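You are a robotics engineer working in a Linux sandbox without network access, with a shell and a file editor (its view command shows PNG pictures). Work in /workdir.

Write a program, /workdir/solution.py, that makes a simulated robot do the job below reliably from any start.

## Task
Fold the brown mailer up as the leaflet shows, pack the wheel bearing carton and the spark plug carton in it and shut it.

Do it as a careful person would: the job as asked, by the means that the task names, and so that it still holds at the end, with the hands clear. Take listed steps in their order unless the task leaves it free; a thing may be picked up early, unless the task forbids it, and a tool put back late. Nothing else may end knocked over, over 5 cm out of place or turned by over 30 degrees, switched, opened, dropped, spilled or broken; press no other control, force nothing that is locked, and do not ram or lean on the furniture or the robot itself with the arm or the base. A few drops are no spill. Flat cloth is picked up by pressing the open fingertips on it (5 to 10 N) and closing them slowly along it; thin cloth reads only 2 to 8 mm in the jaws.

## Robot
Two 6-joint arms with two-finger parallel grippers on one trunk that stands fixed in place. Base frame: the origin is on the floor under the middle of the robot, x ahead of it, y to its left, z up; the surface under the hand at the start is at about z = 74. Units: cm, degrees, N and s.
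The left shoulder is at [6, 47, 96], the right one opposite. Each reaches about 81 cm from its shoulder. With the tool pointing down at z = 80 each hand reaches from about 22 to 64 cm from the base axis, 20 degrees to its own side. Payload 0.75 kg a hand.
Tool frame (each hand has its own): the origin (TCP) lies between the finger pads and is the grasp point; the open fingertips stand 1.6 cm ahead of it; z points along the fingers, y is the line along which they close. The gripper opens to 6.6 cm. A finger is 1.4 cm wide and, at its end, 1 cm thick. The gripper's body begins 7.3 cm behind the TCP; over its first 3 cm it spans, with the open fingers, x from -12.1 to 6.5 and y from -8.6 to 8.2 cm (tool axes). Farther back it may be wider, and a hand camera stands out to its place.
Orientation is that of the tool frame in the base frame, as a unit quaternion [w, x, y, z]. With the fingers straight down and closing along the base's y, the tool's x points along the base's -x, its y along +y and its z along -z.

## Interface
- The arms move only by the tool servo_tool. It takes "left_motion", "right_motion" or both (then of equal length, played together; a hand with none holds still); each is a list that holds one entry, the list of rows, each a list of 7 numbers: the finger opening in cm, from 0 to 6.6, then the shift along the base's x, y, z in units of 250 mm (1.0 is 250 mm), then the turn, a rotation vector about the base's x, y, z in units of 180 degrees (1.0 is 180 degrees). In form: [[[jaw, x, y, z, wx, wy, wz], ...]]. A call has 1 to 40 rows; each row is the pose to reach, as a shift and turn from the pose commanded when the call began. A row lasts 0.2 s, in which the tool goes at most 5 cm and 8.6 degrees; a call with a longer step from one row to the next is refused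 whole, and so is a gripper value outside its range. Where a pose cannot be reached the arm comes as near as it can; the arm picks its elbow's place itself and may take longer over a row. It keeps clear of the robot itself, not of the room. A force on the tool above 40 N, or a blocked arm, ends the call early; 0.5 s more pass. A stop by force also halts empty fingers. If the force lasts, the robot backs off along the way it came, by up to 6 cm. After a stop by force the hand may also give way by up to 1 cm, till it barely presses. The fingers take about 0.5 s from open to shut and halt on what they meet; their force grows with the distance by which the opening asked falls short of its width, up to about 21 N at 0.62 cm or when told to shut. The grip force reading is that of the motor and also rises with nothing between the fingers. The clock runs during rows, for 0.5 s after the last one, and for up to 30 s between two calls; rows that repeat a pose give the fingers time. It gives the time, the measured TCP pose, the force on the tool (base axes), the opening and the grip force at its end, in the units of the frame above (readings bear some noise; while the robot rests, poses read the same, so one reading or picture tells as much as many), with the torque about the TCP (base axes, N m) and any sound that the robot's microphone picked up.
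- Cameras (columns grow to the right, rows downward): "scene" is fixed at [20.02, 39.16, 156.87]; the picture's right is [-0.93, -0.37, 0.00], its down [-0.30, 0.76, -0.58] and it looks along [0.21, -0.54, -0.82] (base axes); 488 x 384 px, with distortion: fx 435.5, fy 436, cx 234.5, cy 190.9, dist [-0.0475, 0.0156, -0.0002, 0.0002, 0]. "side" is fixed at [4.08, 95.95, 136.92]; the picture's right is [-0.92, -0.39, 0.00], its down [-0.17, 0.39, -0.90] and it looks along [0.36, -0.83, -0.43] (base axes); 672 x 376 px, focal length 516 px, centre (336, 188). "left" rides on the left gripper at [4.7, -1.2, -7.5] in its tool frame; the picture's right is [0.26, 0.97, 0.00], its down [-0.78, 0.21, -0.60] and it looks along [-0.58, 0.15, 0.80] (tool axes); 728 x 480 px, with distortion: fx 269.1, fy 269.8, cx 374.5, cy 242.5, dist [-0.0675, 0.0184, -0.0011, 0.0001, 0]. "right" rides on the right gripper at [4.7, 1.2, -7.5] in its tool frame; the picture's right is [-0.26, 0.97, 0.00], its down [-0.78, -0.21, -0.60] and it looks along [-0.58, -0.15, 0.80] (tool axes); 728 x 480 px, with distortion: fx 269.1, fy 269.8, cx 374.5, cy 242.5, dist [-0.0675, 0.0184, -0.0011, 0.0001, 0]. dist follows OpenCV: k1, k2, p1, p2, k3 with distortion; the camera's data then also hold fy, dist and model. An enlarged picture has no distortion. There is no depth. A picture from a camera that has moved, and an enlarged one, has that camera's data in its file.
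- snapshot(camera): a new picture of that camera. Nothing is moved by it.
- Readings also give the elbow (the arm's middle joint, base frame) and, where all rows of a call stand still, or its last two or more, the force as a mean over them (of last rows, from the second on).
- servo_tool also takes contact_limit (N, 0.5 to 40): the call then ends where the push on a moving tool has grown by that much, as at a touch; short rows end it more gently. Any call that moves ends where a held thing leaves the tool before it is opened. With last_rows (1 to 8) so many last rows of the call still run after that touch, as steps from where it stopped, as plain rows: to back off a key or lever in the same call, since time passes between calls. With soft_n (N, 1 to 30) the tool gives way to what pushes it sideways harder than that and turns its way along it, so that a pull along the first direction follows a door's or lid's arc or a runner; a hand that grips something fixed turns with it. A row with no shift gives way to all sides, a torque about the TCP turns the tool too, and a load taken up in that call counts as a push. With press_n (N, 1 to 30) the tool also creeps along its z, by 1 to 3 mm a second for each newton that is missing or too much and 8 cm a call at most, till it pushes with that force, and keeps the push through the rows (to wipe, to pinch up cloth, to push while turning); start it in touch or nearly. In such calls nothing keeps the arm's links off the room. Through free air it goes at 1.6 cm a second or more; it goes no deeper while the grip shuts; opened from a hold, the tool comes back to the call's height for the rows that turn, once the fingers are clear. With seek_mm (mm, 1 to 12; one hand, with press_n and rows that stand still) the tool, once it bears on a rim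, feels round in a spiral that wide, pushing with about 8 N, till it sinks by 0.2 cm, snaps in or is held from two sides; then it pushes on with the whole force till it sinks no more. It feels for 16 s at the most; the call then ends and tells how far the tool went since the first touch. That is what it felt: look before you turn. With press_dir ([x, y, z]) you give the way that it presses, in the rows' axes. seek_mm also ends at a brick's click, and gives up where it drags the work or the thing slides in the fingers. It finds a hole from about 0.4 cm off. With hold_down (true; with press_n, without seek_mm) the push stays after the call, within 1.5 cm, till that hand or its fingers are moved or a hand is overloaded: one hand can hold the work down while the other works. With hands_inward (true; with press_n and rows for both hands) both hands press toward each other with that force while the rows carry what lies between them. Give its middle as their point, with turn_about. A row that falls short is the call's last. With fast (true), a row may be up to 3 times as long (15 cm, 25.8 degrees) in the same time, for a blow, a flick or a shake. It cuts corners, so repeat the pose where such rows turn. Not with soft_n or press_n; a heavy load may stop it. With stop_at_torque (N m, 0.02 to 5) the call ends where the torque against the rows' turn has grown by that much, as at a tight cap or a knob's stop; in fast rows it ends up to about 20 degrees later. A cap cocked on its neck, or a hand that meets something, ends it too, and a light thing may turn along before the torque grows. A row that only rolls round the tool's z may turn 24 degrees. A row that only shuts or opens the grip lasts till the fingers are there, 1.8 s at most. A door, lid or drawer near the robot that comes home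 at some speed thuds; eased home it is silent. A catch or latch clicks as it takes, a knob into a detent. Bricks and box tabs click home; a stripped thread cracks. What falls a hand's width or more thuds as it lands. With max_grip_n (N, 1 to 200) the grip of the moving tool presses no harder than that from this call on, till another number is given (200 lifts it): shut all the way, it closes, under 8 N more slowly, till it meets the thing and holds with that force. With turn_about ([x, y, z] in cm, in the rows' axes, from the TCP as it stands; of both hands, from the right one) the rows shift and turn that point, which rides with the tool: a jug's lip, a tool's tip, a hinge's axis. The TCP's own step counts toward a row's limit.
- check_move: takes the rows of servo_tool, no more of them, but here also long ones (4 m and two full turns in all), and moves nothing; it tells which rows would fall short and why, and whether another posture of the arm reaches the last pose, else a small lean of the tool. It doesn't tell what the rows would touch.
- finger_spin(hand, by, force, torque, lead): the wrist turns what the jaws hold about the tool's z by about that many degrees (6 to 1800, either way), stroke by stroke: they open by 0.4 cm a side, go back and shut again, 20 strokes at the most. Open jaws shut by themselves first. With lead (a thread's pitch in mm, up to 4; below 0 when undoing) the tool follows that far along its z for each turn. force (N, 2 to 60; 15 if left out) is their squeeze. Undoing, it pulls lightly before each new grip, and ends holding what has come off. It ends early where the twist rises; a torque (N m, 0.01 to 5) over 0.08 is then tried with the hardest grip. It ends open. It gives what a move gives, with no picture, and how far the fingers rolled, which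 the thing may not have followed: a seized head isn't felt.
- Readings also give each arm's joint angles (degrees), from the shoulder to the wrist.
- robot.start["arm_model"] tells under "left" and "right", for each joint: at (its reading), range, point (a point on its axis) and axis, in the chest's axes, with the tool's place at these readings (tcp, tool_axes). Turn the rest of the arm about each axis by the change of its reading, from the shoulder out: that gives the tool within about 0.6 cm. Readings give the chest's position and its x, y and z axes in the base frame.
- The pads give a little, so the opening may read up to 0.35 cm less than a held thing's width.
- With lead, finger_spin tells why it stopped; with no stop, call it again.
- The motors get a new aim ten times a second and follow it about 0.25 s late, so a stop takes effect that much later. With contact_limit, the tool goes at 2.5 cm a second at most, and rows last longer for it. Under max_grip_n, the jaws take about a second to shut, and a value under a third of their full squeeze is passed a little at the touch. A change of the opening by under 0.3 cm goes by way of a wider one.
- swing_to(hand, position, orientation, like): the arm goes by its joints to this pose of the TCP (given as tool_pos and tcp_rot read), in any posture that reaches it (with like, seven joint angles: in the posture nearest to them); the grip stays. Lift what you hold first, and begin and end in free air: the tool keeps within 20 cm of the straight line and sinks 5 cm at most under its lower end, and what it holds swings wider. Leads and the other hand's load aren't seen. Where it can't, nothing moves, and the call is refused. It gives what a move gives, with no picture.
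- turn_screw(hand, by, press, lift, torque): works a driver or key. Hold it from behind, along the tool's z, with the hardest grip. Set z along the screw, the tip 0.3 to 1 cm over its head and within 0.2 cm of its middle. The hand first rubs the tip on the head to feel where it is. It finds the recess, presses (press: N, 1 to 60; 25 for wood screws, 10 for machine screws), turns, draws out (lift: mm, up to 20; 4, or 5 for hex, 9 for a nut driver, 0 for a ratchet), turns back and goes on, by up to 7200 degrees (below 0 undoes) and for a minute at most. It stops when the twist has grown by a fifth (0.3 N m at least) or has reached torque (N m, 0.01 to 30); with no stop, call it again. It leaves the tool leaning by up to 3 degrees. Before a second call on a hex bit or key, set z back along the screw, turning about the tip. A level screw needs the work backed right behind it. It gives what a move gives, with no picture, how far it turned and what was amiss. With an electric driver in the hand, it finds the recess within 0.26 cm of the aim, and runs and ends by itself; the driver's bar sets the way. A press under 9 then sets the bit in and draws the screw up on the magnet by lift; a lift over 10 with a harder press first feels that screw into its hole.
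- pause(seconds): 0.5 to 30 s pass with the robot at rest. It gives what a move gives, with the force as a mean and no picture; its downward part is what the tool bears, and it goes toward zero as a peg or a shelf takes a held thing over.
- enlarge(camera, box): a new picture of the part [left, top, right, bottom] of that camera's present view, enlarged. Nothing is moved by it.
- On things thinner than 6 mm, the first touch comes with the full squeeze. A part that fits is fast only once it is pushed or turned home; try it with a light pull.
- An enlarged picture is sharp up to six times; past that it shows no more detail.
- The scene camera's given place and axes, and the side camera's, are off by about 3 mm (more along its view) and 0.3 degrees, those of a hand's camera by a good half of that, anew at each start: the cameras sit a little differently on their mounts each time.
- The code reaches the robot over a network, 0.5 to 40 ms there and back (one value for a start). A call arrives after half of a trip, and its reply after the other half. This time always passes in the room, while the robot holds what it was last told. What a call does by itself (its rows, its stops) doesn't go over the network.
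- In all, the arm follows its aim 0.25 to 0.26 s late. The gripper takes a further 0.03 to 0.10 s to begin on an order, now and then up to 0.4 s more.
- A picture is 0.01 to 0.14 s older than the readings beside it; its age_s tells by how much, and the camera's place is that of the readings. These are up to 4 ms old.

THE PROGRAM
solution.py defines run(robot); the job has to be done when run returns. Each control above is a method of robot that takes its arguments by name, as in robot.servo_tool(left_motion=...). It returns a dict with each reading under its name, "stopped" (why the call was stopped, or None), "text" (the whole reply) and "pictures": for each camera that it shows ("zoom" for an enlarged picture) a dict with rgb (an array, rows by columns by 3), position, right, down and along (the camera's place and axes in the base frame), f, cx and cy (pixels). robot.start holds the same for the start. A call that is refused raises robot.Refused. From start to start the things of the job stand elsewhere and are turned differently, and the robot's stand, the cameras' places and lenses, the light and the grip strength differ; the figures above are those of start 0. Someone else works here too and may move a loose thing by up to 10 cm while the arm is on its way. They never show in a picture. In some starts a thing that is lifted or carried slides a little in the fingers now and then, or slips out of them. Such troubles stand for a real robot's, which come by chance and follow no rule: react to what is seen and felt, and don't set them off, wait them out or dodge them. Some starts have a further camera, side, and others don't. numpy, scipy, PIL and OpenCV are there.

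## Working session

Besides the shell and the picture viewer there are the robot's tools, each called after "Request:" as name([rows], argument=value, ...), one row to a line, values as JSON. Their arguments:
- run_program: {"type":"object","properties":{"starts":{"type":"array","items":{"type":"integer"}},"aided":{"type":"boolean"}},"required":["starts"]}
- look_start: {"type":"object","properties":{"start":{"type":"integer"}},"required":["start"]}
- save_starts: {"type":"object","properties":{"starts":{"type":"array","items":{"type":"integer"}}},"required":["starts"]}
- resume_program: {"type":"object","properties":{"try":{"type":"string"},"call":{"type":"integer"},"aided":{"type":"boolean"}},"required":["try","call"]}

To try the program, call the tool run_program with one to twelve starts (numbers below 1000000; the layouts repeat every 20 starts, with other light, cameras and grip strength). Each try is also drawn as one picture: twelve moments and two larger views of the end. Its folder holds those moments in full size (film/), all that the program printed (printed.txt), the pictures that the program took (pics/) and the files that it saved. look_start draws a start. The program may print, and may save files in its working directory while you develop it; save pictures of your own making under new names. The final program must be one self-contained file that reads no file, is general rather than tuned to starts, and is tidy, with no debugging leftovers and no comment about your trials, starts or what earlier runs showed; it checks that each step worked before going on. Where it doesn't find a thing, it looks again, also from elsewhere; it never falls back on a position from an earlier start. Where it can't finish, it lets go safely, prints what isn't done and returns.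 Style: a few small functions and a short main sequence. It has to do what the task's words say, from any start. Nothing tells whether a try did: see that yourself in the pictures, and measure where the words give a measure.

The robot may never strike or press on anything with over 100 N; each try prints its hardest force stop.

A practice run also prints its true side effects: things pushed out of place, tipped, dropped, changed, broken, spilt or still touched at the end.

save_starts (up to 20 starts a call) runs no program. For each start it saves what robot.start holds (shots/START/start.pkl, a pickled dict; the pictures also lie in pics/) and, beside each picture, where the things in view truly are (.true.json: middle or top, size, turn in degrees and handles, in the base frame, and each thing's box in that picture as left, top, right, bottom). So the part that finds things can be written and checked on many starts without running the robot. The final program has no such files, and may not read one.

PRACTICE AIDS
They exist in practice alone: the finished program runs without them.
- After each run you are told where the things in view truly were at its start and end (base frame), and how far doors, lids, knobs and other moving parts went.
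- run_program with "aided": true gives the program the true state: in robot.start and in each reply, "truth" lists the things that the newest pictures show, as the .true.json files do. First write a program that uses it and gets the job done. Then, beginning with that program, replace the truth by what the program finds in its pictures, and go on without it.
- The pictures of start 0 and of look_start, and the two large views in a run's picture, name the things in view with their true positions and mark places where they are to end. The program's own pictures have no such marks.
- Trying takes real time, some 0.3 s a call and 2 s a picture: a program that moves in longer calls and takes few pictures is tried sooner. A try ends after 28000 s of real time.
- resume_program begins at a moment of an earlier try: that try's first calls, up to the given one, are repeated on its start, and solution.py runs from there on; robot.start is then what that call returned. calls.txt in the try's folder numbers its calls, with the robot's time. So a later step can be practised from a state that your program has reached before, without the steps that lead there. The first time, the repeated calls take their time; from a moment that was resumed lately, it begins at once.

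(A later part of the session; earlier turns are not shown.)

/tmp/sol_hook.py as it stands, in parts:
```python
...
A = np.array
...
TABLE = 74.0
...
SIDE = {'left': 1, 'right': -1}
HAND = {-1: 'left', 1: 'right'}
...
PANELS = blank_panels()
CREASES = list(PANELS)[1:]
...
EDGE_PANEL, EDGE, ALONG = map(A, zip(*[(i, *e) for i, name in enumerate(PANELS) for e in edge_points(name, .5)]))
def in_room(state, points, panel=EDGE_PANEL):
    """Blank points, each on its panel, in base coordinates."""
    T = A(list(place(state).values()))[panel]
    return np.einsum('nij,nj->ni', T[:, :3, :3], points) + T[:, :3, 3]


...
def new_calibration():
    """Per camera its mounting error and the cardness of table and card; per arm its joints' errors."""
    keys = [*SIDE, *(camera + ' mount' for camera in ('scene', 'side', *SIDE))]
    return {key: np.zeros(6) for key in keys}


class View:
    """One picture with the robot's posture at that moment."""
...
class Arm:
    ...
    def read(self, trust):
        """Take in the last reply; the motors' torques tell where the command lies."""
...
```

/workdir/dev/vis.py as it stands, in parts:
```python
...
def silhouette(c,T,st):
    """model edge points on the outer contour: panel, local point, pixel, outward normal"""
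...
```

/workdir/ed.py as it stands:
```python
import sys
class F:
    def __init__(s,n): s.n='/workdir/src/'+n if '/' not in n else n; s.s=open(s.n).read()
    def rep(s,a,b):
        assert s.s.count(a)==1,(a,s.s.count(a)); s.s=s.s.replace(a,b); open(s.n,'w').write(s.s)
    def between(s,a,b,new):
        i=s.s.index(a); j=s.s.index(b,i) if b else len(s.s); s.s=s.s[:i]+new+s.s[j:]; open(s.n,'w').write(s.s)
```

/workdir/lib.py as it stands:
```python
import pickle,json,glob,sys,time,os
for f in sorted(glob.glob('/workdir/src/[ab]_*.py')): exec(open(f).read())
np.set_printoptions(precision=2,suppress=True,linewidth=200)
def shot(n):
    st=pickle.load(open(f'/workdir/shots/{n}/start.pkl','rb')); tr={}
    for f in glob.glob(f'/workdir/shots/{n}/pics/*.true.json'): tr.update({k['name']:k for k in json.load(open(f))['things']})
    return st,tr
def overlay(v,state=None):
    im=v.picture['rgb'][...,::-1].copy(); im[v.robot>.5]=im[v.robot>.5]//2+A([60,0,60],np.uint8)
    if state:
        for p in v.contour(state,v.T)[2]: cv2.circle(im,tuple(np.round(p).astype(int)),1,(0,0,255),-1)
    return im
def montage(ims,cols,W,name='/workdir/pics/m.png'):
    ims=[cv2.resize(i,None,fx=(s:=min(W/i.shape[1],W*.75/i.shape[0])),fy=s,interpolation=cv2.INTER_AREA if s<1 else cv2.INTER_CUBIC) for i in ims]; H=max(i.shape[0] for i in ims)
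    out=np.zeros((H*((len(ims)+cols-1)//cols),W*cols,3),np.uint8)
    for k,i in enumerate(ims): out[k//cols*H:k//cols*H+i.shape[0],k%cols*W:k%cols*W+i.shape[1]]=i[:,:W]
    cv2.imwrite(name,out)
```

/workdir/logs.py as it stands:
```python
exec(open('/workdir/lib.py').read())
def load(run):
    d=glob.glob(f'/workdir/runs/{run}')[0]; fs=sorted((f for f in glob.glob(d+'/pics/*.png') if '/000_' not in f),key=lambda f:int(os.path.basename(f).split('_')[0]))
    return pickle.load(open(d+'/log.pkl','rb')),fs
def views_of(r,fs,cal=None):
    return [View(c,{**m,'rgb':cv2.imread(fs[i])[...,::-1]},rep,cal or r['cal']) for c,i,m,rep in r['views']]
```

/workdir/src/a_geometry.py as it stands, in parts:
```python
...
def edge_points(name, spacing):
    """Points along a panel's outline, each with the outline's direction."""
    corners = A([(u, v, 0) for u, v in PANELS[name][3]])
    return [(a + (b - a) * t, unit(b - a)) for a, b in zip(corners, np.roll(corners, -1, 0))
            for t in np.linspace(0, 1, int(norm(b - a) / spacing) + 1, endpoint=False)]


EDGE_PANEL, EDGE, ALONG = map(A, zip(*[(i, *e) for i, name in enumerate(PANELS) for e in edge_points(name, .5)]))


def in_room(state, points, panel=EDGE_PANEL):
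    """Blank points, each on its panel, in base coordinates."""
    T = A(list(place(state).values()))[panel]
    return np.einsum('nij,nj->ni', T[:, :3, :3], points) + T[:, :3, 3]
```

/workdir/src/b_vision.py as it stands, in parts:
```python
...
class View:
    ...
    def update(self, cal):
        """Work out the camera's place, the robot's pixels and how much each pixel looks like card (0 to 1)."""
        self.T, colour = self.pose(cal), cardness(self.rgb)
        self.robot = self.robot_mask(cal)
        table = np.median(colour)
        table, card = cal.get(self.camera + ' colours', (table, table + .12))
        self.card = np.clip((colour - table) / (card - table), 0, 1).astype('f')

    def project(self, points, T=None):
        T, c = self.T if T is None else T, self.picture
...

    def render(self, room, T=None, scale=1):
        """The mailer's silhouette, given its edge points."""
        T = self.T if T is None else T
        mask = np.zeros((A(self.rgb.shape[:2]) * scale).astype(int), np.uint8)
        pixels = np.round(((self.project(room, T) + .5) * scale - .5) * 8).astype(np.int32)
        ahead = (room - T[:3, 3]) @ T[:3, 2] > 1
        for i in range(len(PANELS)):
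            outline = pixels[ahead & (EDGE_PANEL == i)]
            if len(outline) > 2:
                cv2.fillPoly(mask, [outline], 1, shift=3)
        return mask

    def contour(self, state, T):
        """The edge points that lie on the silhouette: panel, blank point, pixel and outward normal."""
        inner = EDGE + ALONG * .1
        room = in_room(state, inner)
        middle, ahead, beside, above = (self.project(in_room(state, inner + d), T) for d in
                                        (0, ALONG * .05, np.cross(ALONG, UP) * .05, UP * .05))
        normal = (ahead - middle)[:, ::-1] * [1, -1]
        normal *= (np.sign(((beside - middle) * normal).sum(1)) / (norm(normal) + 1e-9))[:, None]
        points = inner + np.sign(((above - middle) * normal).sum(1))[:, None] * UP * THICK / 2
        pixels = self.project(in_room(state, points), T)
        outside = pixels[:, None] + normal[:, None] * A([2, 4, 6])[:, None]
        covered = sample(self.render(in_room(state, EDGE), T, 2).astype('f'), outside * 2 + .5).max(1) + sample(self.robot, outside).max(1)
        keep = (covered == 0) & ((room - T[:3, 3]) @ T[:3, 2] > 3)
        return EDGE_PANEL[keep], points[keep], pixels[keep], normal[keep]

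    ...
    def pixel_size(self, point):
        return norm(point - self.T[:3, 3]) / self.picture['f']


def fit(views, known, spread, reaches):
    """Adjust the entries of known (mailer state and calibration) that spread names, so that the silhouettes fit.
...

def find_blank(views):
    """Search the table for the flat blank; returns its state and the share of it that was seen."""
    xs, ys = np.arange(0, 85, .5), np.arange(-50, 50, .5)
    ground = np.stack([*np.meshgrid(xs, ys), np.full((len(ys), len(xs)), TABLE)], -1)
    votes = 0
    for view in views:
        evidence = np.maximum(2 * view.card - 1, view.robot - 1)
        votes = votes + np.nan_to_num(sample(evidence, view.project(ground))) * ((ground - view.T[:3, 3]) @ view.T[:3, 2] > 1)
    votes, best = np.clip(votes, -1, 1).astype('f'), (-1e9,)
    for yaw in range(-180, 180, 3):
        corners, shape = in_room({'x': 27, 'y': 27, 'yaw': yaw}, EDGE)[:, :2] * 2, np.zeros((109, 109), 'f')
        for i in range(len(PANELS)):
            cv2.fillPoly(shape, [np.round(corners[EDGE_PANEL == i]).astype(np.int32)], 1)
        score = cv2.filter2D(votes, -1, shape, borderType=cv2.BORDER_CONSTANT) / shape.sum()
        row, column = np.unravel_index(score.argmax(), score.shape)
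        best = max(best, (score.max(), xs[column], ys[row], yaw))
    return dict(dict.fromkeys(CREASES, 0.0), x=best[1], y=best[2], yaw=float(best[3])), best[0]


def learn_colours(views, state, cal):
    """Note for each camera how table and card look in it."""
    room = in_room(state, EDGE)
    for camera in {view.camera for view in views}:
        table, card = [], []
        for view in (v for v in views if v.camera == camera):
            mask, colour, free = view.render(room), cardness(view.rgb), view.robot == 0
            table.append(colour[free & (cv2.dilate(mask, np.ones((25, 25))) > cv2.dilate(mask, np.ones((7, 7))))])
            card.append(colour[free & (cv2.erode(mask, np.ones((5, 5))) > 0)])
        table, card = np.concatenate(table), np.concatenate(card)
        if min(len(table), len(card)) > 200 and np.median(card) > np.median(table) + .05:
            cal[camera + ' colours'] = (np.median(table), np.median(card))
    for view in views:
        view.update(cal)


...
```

View /workdir/runs/046_start10/film.png

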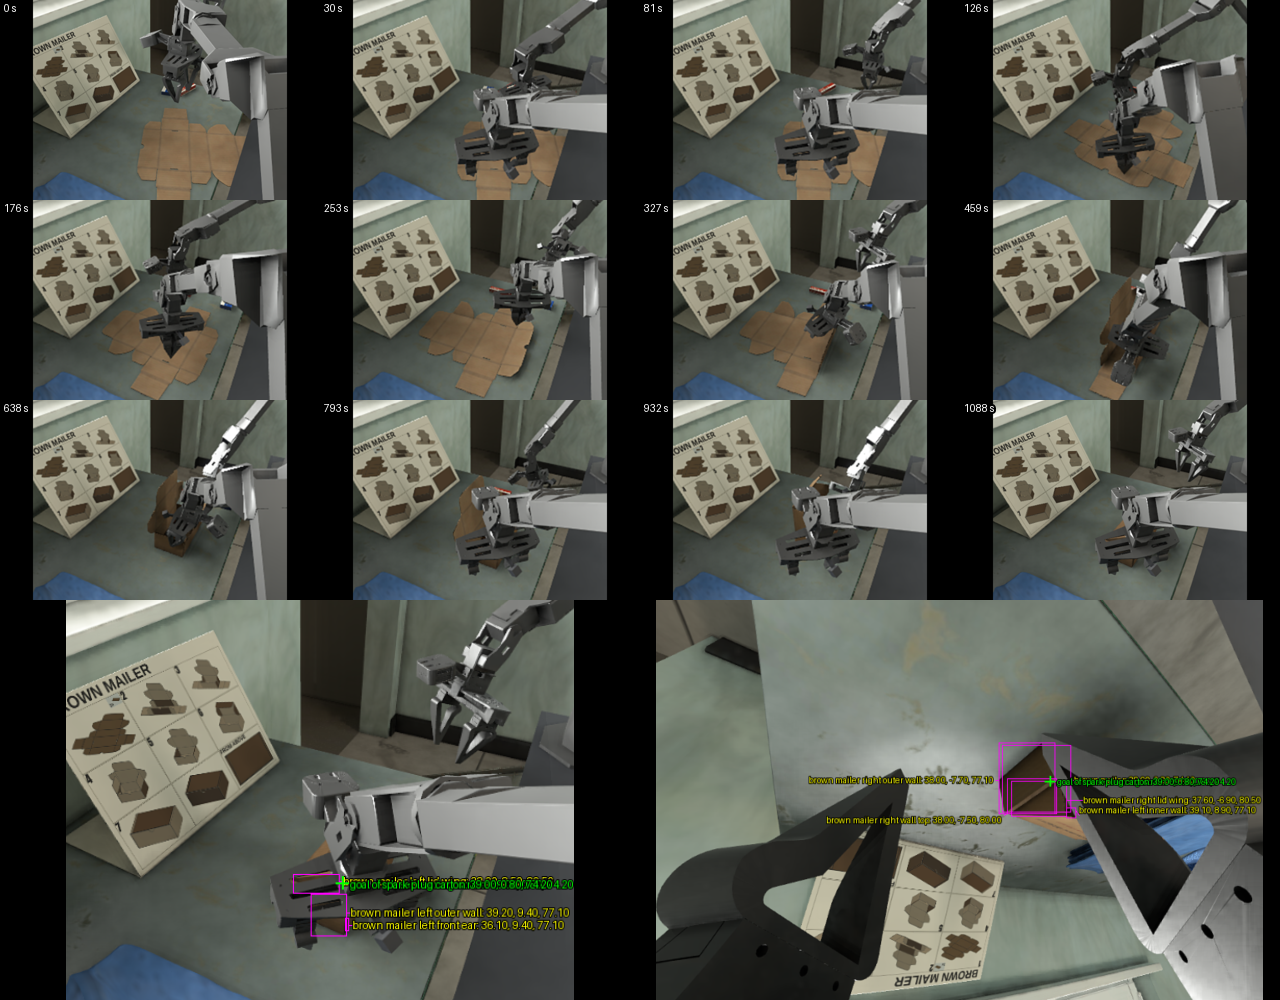

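```bash
cd /workdir && python3 -c "
exec(open('logs.py').read())
L,fs=load('046_start10')
ims=[]
for r in L:
    if r['step'].startswith('shut') or (r['step'].startswith('pack') and r['kind']=='peek'):
        print(r['kind'],r.get('tag'),[v[0] for v in r['views']])
        vs=views_of(r,fs); ims+=[v.picture['rgb'][...,::-1] for v in vs[:2] if v.camera in('scene','side')]
montage(ims[:20],4,400)
"
```

```text
peek placed ['scene', 'side']
peek placed ['scene', 'side']
look None ['scene', 'side', 'left', 'right']
look None ['scene', 'side', 'left', 'right']
peek (45, 112) ['scene', 'side']
peek (65, 115) ['scene', 'side']
peek (75, 105, 1.3) ['scene', 'side']
peek down ['scene', 'side']
peek pressed ['scene', 'side']
look None ['scene', 'side', 'left', 'right']
```

View /workdir/pics/m.png

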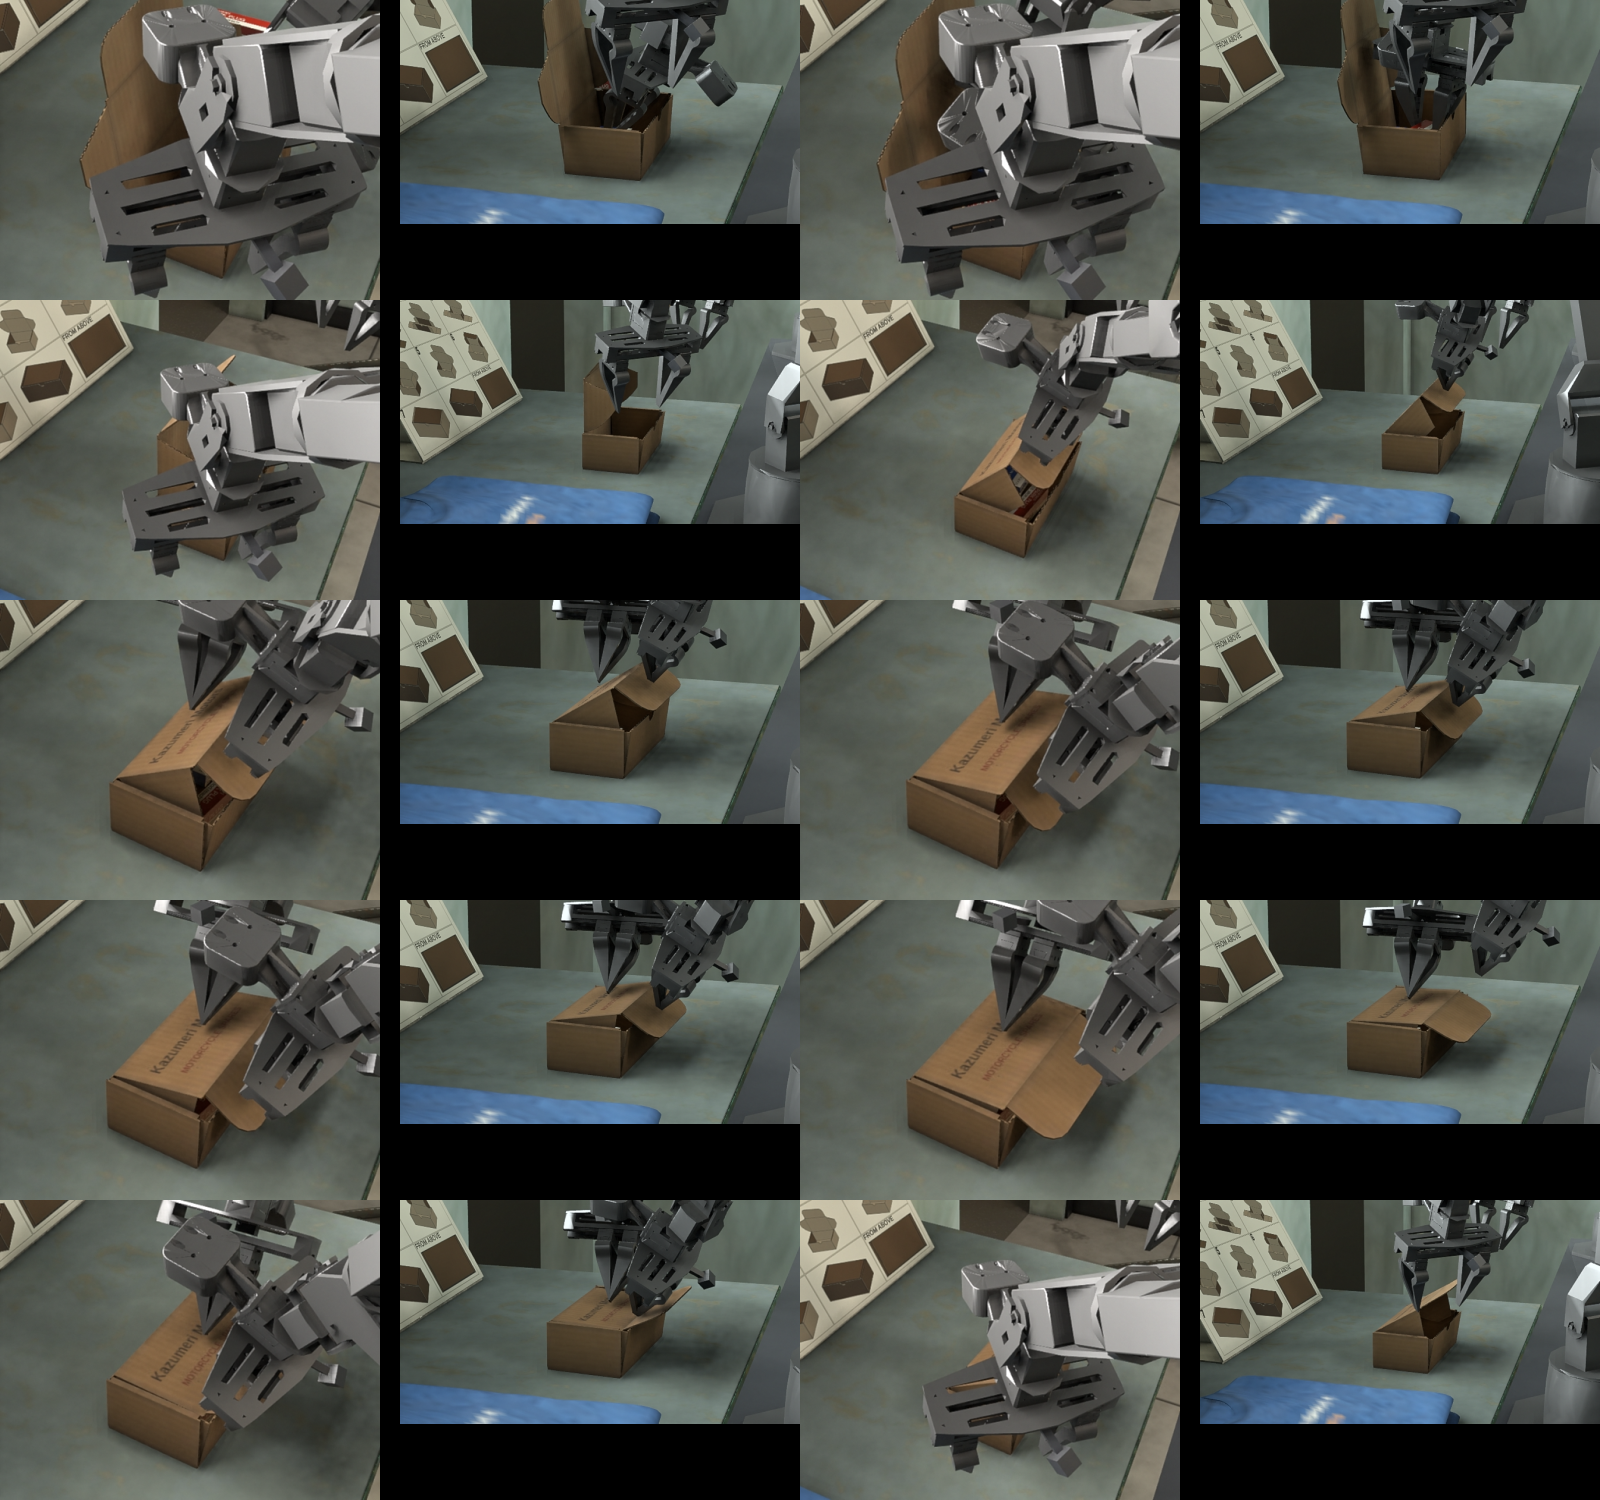

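```bash
cd /workdir && python3 -c "
exec(open('logs.py').read())
L,fs=load('046_start10')
R=[r for r in L if r['kind']=='look']
print(len(R),[(i,r['step']) for i,r in enumerate(R)])
for i in (2,):
  pass
ims=[]
for st in ('raise_front','fold_ears[1]','raise_side[1]','fold_wing[1]'):
    r=[r for r in R if r['step'].startswith(st)][-1]
    ims+=[overlay(v,r['true']) for v in views_of(r,fs)]
montage(ims,4,480)
"
```

```text
55 [(0, 'align[]'), (1, 'align[]'), (2, 'align[]'), (3, 'align[]'), (4, 'align[]'), (5, 'align[]'), (6, 'align[]'), (7, 'align[]'), (8, 'align[]'), (9, 'align[]'), (10, 'align[]'), (11, 'align[]'), (12, 'align[]'), (13, 'raise_front[]'), (14, 'raise_front[]'), (15, 'raise_front[]'), (16, 'raise_front[]'), (17, 'raise_front[]'), (18, 'raise_front[]'), (19, 'raise_front[]'), (20, 'raise_front[]'), (21, 'raise_front[]'), (22, 'raise_back[]'), (23, 'raise_back[]'), (24, 'raise_back[]'), (25, 'fold_ears[1]'), (26, 'fold_ears[1]'), (27, 'fold_ears[1]'), (28, 'fold_ears[-1]'), (29, 'fold_ears[-1]'), (30, 'fold_ears[-1]'), (31, 'fold_ears[-1]'), (32, 'raise_side[-1]'), (33, 'roll_side[-1]'), (34, 'raise_side[1]'), (35, 'raise_side[1]'), (36, 'raise_side[1]'), (37, 'raise_side[1]'), (38, 'roll_side[1]'), (39, "pack['wheel bearing carton']"), (40, "pack['wheel bearing carton']"), (41, "pack['wheel bearing carton']"), (42, "pack['spark plug carton']"), (43, "pack['spark plug carton']"), (44, 'fold_tuck[-1]'), (45, 'fold_tuck[-1]'), (46, 'fold_tuck[-1]'), (47, 'fold_wing[-1]'), (48, 'fold_wing[1]'), (49, 'fold_wing[1]'), (50, 'fold_wing[1]'), (51, 'fold_wing[1]'), (52, 'shut[]'), (53, 'shut[]'), (54, 'shut[]')]
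```

View /workdir/pics/m.png

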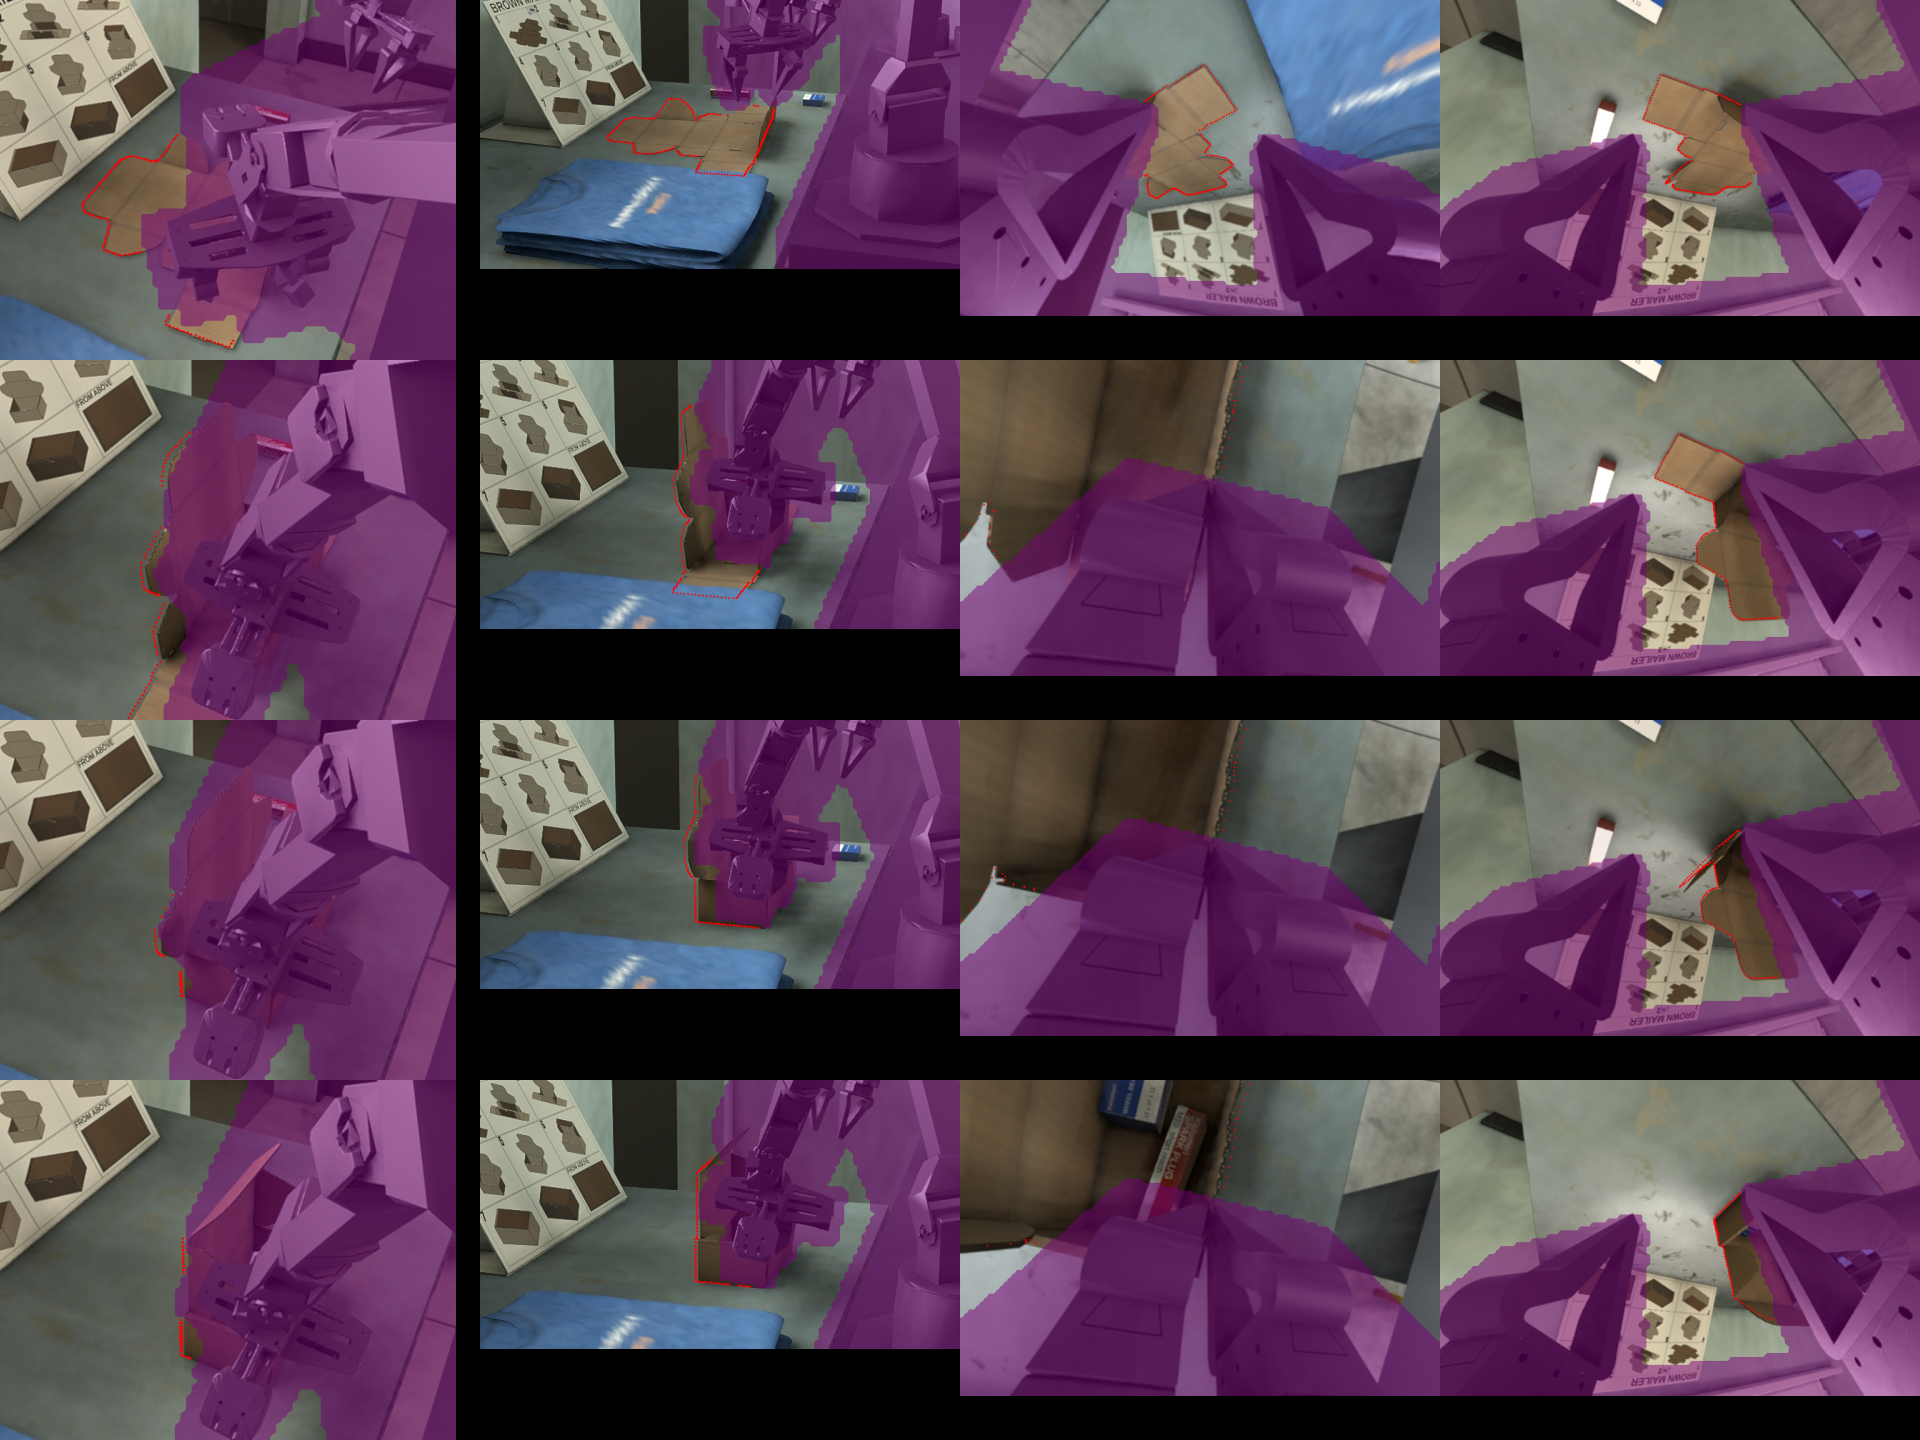

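```bash
cd /workdir && cat > /tmp/e1.py <<'EOF'
import sys; sys.path.insert(0,'/workdir')
from ed import F
f=F('b_vision.py')
f.rep("""        self.card = np.clip((colour - table) / (card - table), 0, 1).astype('f')
""","""        self.card = np.clip((colour - table) / (card - table), 0, 1).astype('f')
        self.evidence = cv2.resize((2 * self.card - 1) * (1 - self.robot), None, fx=.25, fy=.25, interpolation=cv2.INTER_AREA)
""")
f.rep("mask = np.zeros((A(self.rgb.shape[:2]) * scale).astype(int), np.uint8)","mask = np.zeros(np.round(A(self.rgb.shape[:2]) * scale).astype(int), np.uint8)")
f.rep("""def find_blank(views):""",'''def search(views, expected):
    """The state near the expected one whose silhouettes cover most card and least table."""
    middle = A([expected['x'], expected['y'], TABLE + 4])
    areas = [(4 * view.pixel_size(middle)) ** 2 for view in views]

    def score(state):
        room, change = in_room(state, EDGE), {key: abs(state[key] - expected[key]) for key in state}
        doubt = min(3 * np.hypot(change['x'], change['y']) + change['yaw'] / 2, 20) + sum(min(change[key] / 6, 6) for key in CREASES)
        return sum(area * (view.render(room, scale=.25) * view.evidence).sum() for view, area in zip(views, areas)) - doubt

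    state = expected
    for steps in ((8, 4, 4, 2, 2, 1), (1, .5)):
        for step in steps:
            state = max(({**state, 'x': state['x'] + x, 'y': state['y'] + y, 'yaw': state['yaw'] + 4 * turn}
                         for x, y, turn in product((-step, 0, step), repeat=3)), key=score)
        for name in CREASES:
            angles = [expected[name], *range(0 if PANELS[name][0] == 'base' else -30, 141, 10)]
            state = max(({**state, name: angle} for angle in angles), key=score)
    return state


def measure(views, expected, cal, changed):
    """The mailer's state, and the share of its contour that was found."""
    state = search(views, expected)
    spread = {'x': .7, 'y': .7, 'yaw': 3, **{name: 8 if name in changed or state[name] != expected[name] else 3 for name in CREASES}}
    for view in views:
        spread[view.camera + ' mount'] = np.repeat((.08, .25) if view.camera in SIDE else (.03, .04), 3)
    known, agreement = fit(views, {**cal, **state}, spread, (14, 8, 4, 3))
    return {key: float(known[key]) for key in state}, agreement


def find_blank(views):''')
EOF
python3 /tmp/e1.py && cat > dev2/vt.py <<'EOF'
exec(open('/workdir/logs.py').read())
import multiprocessing as mp
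def short(k): return ''.join(w[0].upper() if w in SIDE else w[:1] if len(k.split()) == 3 else w[:3] for w in k.split()) if ' ' in k else k
def one(a):
    run,i=a; L,fs=load(run); r=L[i]; vs=views_of(r,fs); t=time.time()
    if r['holder']: vs=[v for v in vs if v.camera!=HAND[r['holder']]]
    prev=[q for q in L[:i] if q['kind']=='look']
    ch=[k for k in CREASES if prev and r['expected'][k]!=prev[-1]['true'][k]]
    st,ag=measure(vs,r['expected'],r['cal'],ch)
    s0=[q for q in L if q['kind']=='survey'][0]
    e={k:st[k]-r['true'][k] for k in st}
    return run,i,r['step'],ag,e,r['true'],r['fresh'],time.time()-t,len(vs)
if __name__=='__main__':
    jobs=[]
    for run in sys.argv[1].split(','):
        L,fs=load(run); jobs+=[(run,i) for i,r in enumerate(L) if r['kind']=='look' and (len(sys.argv)<3 or re.search(sys.argv[2],r['step']))]
    with mp.Pool(2) as p: R=p.map(one,jobs)
    for run,i,step,ag,e,tr,fresh,t,n in R:
        print(run[-7:],i,step[:14],'n%d ag%.2f'%(n,ag),'%.2f %.2f %.1f'%(e['x'],e['y'],e['yaw']),' '.join('%s=%d%+d%s'%(short(k),tr[k],e[k],'' if k in fresh else '?') for k in CREASES if abs(e[k])>5))
    print('time',np.mean([r[-2] for r in R]))
EOF
OMP_NUM_THREADS=1 python3 dev2/vt.py 046_start10
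```

```text
start10 7 align[] n4 ag0.85 -0.23 -0.09 0.0 
start10 8 align[] n4 ag0.75 -0.18 0.01 -0.1 Rout=0+7
start10 9 align[] n4 ag0.89 -0.11 -0.08 0.3 
start10 10 align[] n4 ag0.91 -0.18 -0.02 0.3 
start10 11 align[] n4 ag0.94 -0.17 -0.13 0.2 
start10 12 align[] n4 ag0.93 -0.20 0.01 0.1 
start10 13 align[] n4 ag0.95 -0.21 -0.12 0.3 
start10 14 align[] n4 ag0.93 -0.21 0.02 0.1 
start10 15 align[] n4 ag0.89 -0.14 -0.11 0.3 
start10 16 align[] n4 ag0.86 -0.15 0.02 0.2 
start10 17 align[] n4 ag0.89 -0.20 -0.14 0.1 
start10 18 align[] n4 ag0.88 -0.21 -0.08 0.1 
start10 19 align[] n4 ag0.89 -0.21 -0.12 0.0 
start10 20 raise_front[] n4 ag0.89 -0.21 -0.11 0.1 
start10 21 raise_front[] n4 ag0.82 -0.20 -0.11 0.4 
start10 23 raise_front[] n4 ag0.85 -0.13 -0.18 0.5 Ltop=0-9
start10 25 raise_front[] n4 ag0.82 -0.24 -0.21 0.5 Ltop=0+10 Rwin=0+12
start10 27 raise_front[] n4 ag0.86 -0.15 -0.24 0.6 Ltop=0+9
start10 28 raise_front[] n4 ag0.90 -0.25 -0.24 0.4 Ltop=0+10
start10 29 raise_front[] n4 ag0.91 -0.41 -0.04 0.1 Ltop=0+9
start10 30 raise_front[] n4 ag0.92 -0.28 -0.10 0.4 Ltop=0+9
start10 33 raise_front[] n4 ag0.94 -0.28 -0.02 -0.0 
start10 34 raise_back[] n4 ag0.91 -0.35 -0.17 0.5 
start10 35 raise_back[] n4 ag0.91 -0.23 -0.14 -0.0 
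start10 37 raise_back[] n4 ag0.93 -0.22 0.02 0.1 Ltop=0+5
start10 38 fold_ears[1] n4 ag0.91 -0.31 -0.10 0.5 front=83+5 Ltop=0+6
start10 39 fold_ears[1] n3 ag0.88 -0.37 -0.07 1.5 
start10 40 fold_ears[1] n3 ag0.88 -0.38 -0.08 1.3 Lout=0+5
start10 41 fold_ears[-1] n4 ag0.83 -0.32 -0.06 0.3 Ltop=0+12
start10 42 fold_ears[-1] n4 ag0.83 -0.27 -0.05 0.2 Ltop=0+13?
start10 43 fold_ears[-1] n3 ag0.91 -0.36 -0.05 -0.1 
start10 44 fold_ears[-1] n3 ag0.92 -0.35 -0.08 -0.3 
start10 45 raise_side[-1] n3 ag0.90 -0.44 -0.10 -0.3 
start10 49 roll_side[-1] n3 ag0.82 -0.41 -0.09 -0.0 Lwin=-1+6?
start10 50 raise_side[1] n4 ag0.91 -0.25 0.03 0.0 
start10 51 raise_side[1] n4 ag0.91 -0.29 -0.05 0.3 front=87+5
start10 52 raise_side[1] n3 ag0.92 -0.33 -0.03 0.7 
start10 53 raise_side[1] n3 ag0.91 -0.24 -0.08 1.7 
start10 57 roll_side[1] n3 ag0.93 -0.11 -0.12 1.6 Rwin=1+58?
start10 58 pack['wheel be n4 ag0.94 -0.40 -0.12 0.2 Rwin=60-10
start10 61 pack['wheel be n4 ag0.90 -0.45 0.05 0.2 
start10 63 pack['wheel be n4 ag0.95 -0.36 -0.11 0.1 
start10 66 pack['spark pl n4 ag0.84 -0.39 -0.15 0.1 Rout=89-88
start10 68 pack['spark pl n4 ag0.93 -0.35 -0.14 0.3 
start10 69 fold_tuck[-1] n4 ag0.92 -0.20 -0.15 0.1 
start10 70 fold_tuck[-1] n3 ag0.86 -0.42 0.01 -0.1 
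start10 71 fold_tuck[-1] n3 ag0.83 -0.41 0.05 -0.2 tuck=50-5?
start10 73 fold_wing[-1] n3 ag0.81 -0.50 0.25 0.1 Rwin=53+9
start10 74 fold_wing[1] n4 ag0.91 -0.28 0.10 0.4 
start10 75 fold_wing[1] n4 ag0.91 -0.37 -0.02 1.1 front=81+8
start10 76 fold_wing[1] n3 ag0.93 -0.16 -0.00 2.5 
start10 78 fold_wing[1] n3 ag0.90 -0.11 0.19 3.2 
start10 79 shut[] n4 ag0.84 -0.32 0.03 0.2 
start10 80 shut[] n4 ag0.95 -0.35 -0.04 0.3 
start10 86 shut[] n4 ag0.91 -0.26 -0.10 0.1 tuck=-2+92
time 5.035859511115334
```

```bash
cd /workdir && cat > /tmp/e2.py <<'EOF'
import sys; sys.path.insert(0,'/workdir')
from ed import F
f=F('b_vision.py')
f.rep("""        self.card = np.clip((colour - table) / (card - table), 0, 1).astype('f')
""","""        share = (colour - table) / (card - table)
        self.card = np.clip(np.minimum(share, 2.8 - share), 0, 1).astype('f')
""")
f.between("    def render(self","    def contour(",'''    def render(self, state, T=None, scale=1):
        """The mailer's silhouette."""
        T, room = self.T if T is None else T, in_room(state, RIM, RIM_PANEL) if isinstance(state, dict) else state
        mask = np.zeros(np.round(A(self.rgb.shape[:2]) * scale).astype(int), np.uint8)
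        ahead = (room - T[:3, 3]) @ T[:3, 2] > 1
        pixels = np.round(((self.project(room[ahead], T) + .5) * scale - .5) * 8).astype(np.int32)
        cuts = np.searchsorted(RIM_PANEL[ahead], range(len(PANELS) + 1))
        for start, end in zip(cuts, cuts[1:]):
            if end > start + 2:
                cv2.fillPoly(mask, [pixels[start:end]], 1, shift=3)
        return mask

''')
f.rep("self.render(in_room(state, EDGE), T, 2)","self.render(state, T, 2)")
f.rep("""    room = in_room(state, EDGE)
    for camera in {""","""    for camera in {""")
f.rep("view.render(room), cardness","view.render(state), cardness")
f.between("def search(views","def find_blank",'''def search(views, expected, changed):
    """The state near the expected one whose silhouettes cover most card and least table."""
    middle = A([expected['x'], expected['y'], TABLE + 4])
    areas = [(4 * view.pixel_size(middle)) ** 2 for view in views]

    def score(state):
        room, change = in_room(state, RIM, RIM_PANEL), {key: abs(state[key] - expected[key]) for key in state}
        doubt = min(3 * np.hypot(change['x'], change['y']) + change['yaw'] / 2, 20)
        doubt += sum(min(change[name] / 12, 4) if name in changed else min(change[name] / 3, 10) for name in CREASES)
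        return sum(area * np.vdot(view.render(room, scale=.25), view.evidence) for view, area in zip(views, areas)) - doubt

    state, names = expected, CREASES
    for steps in ((8, 4, 4, 2, 2, 1), (1, 1, .5)):
        for step in steps:
            moves = [move for move in product((0, -step, step), repeat=3) if np.count_nonzero(move) <= 1 + (step > 2)]
            state = max(({**state, 'x': state['x'] + x, 'y': state['y'] + y, 'yaw': state['yaw'] + 4 * turn} for x, y, turn in moves), key=score)
        for name in names:
            angles = [expected[name], *range(0 if PANELS[name][0] == 'base' else -24, 145, 12)]
            state = max(({**state, name: angle} for angle in angles), key=score)
        names = [name for name in CREASES if state[name] != expected[name]]
    return state


def measure(views, expected, cal, changed):
    """The mailer's state, and the share of its contour that was found."""
    state = search(views, expected, changed)
    spread = {'x': .7, 'y': .7, 'yaw': 3, **{name: 8 if name in changed or state[name] != expected[name] else 2 for name in CREASES}}
    for view in views:
        spread[view.camera + ' mount'] = np.repeat((.06, .2) if view.camera in SIDE else (.03, .04), 3)
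    known, agreement = fit(views, {**cal, **state}, spread, (12, 6, 3))
    return {key: float(known[key]) for key in state}, agreement


''')
f=F('a_geometry.py')
f.between("EDGE_PANEL, EDGE, ALONG =","def in_room",'''EDGE_PANEL, EDGE, ALONG = map(A, zip(*[(i, *e) for i, name in enumerate(PANELS) for e in edge_points(name, .5)]))
RIM_PANEL, RIM, _ = map(A, zip(*[(i, *e) for i, name in enumerate(PANELS) for e in edge_points(name, 3)]))


''')
EOF
python3 /tmp/e2.py; cat > /tmp/p.py <<'EOF'
exec(open('/workdir/logs.py').read())
L,fs=load('046_start10'); r=L[58]
import cProfile,pstats
def f():
    vs=views_of(r,fs); measure(vs,r['expected'],r['cal'],[])
cProfile.run('f()','/tmp/prof'); pstats.Stats('/tmp/prof').sort_stats('cumtime').print_stats(16)
EOF
OMP_NUM_THREADS=1 python3 /tmp/p.py | cut -c1-130 | tail -22
```

```text
   Ordered by: cumulative time
   List reduced from 218 to 16 due to restriction <16>

   ncalls  tottime  percall  cumtime  percall filename:lineno(function)
        1    0.000    0.000    2.802    2.802 {built-in method builtins.exec}
        1    0.002    0.002    2.802    2.802 <string>:1(<module>)
        1    0.000    0.000    2.799    2.799 /tmp/p.py:4(f)
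        1    0.000    0.000    2.297    2.297 <string>:197(measure)
        1    0.001    0.001    1.537    1.537 <string>:174(search)
       58    0.003    0.000    1.535    0.026 {built-in method builtins.max}
      395    0.018    0.000    1.530    0.004 <string>:179(score)
      791    0.008    0.000    1.094    0.001 {built-in method builtins.sum}
     1975    0.055    0.000    1.014    0.001 <string>:183(<genexpr>)
     1596    0.281    0.000    0.993    0.001 <string>:92(render)
      640    0.056    0.000    0.779    0.001 <string>:196(in_room)
        1    0.010    0.010    0.760    0.760 <string>:140(fit)
      640    0.234    0.000    0.679    0.001 <string>:175(place)
        1    0.000    0.000    0.502    0.502 <string>:5(views_of)
     2208    0.330    0.000    0.501    0.000 <string>:56(project)
      133    0.014    0.000    0.477    0.004 <string>:151(misses)
```

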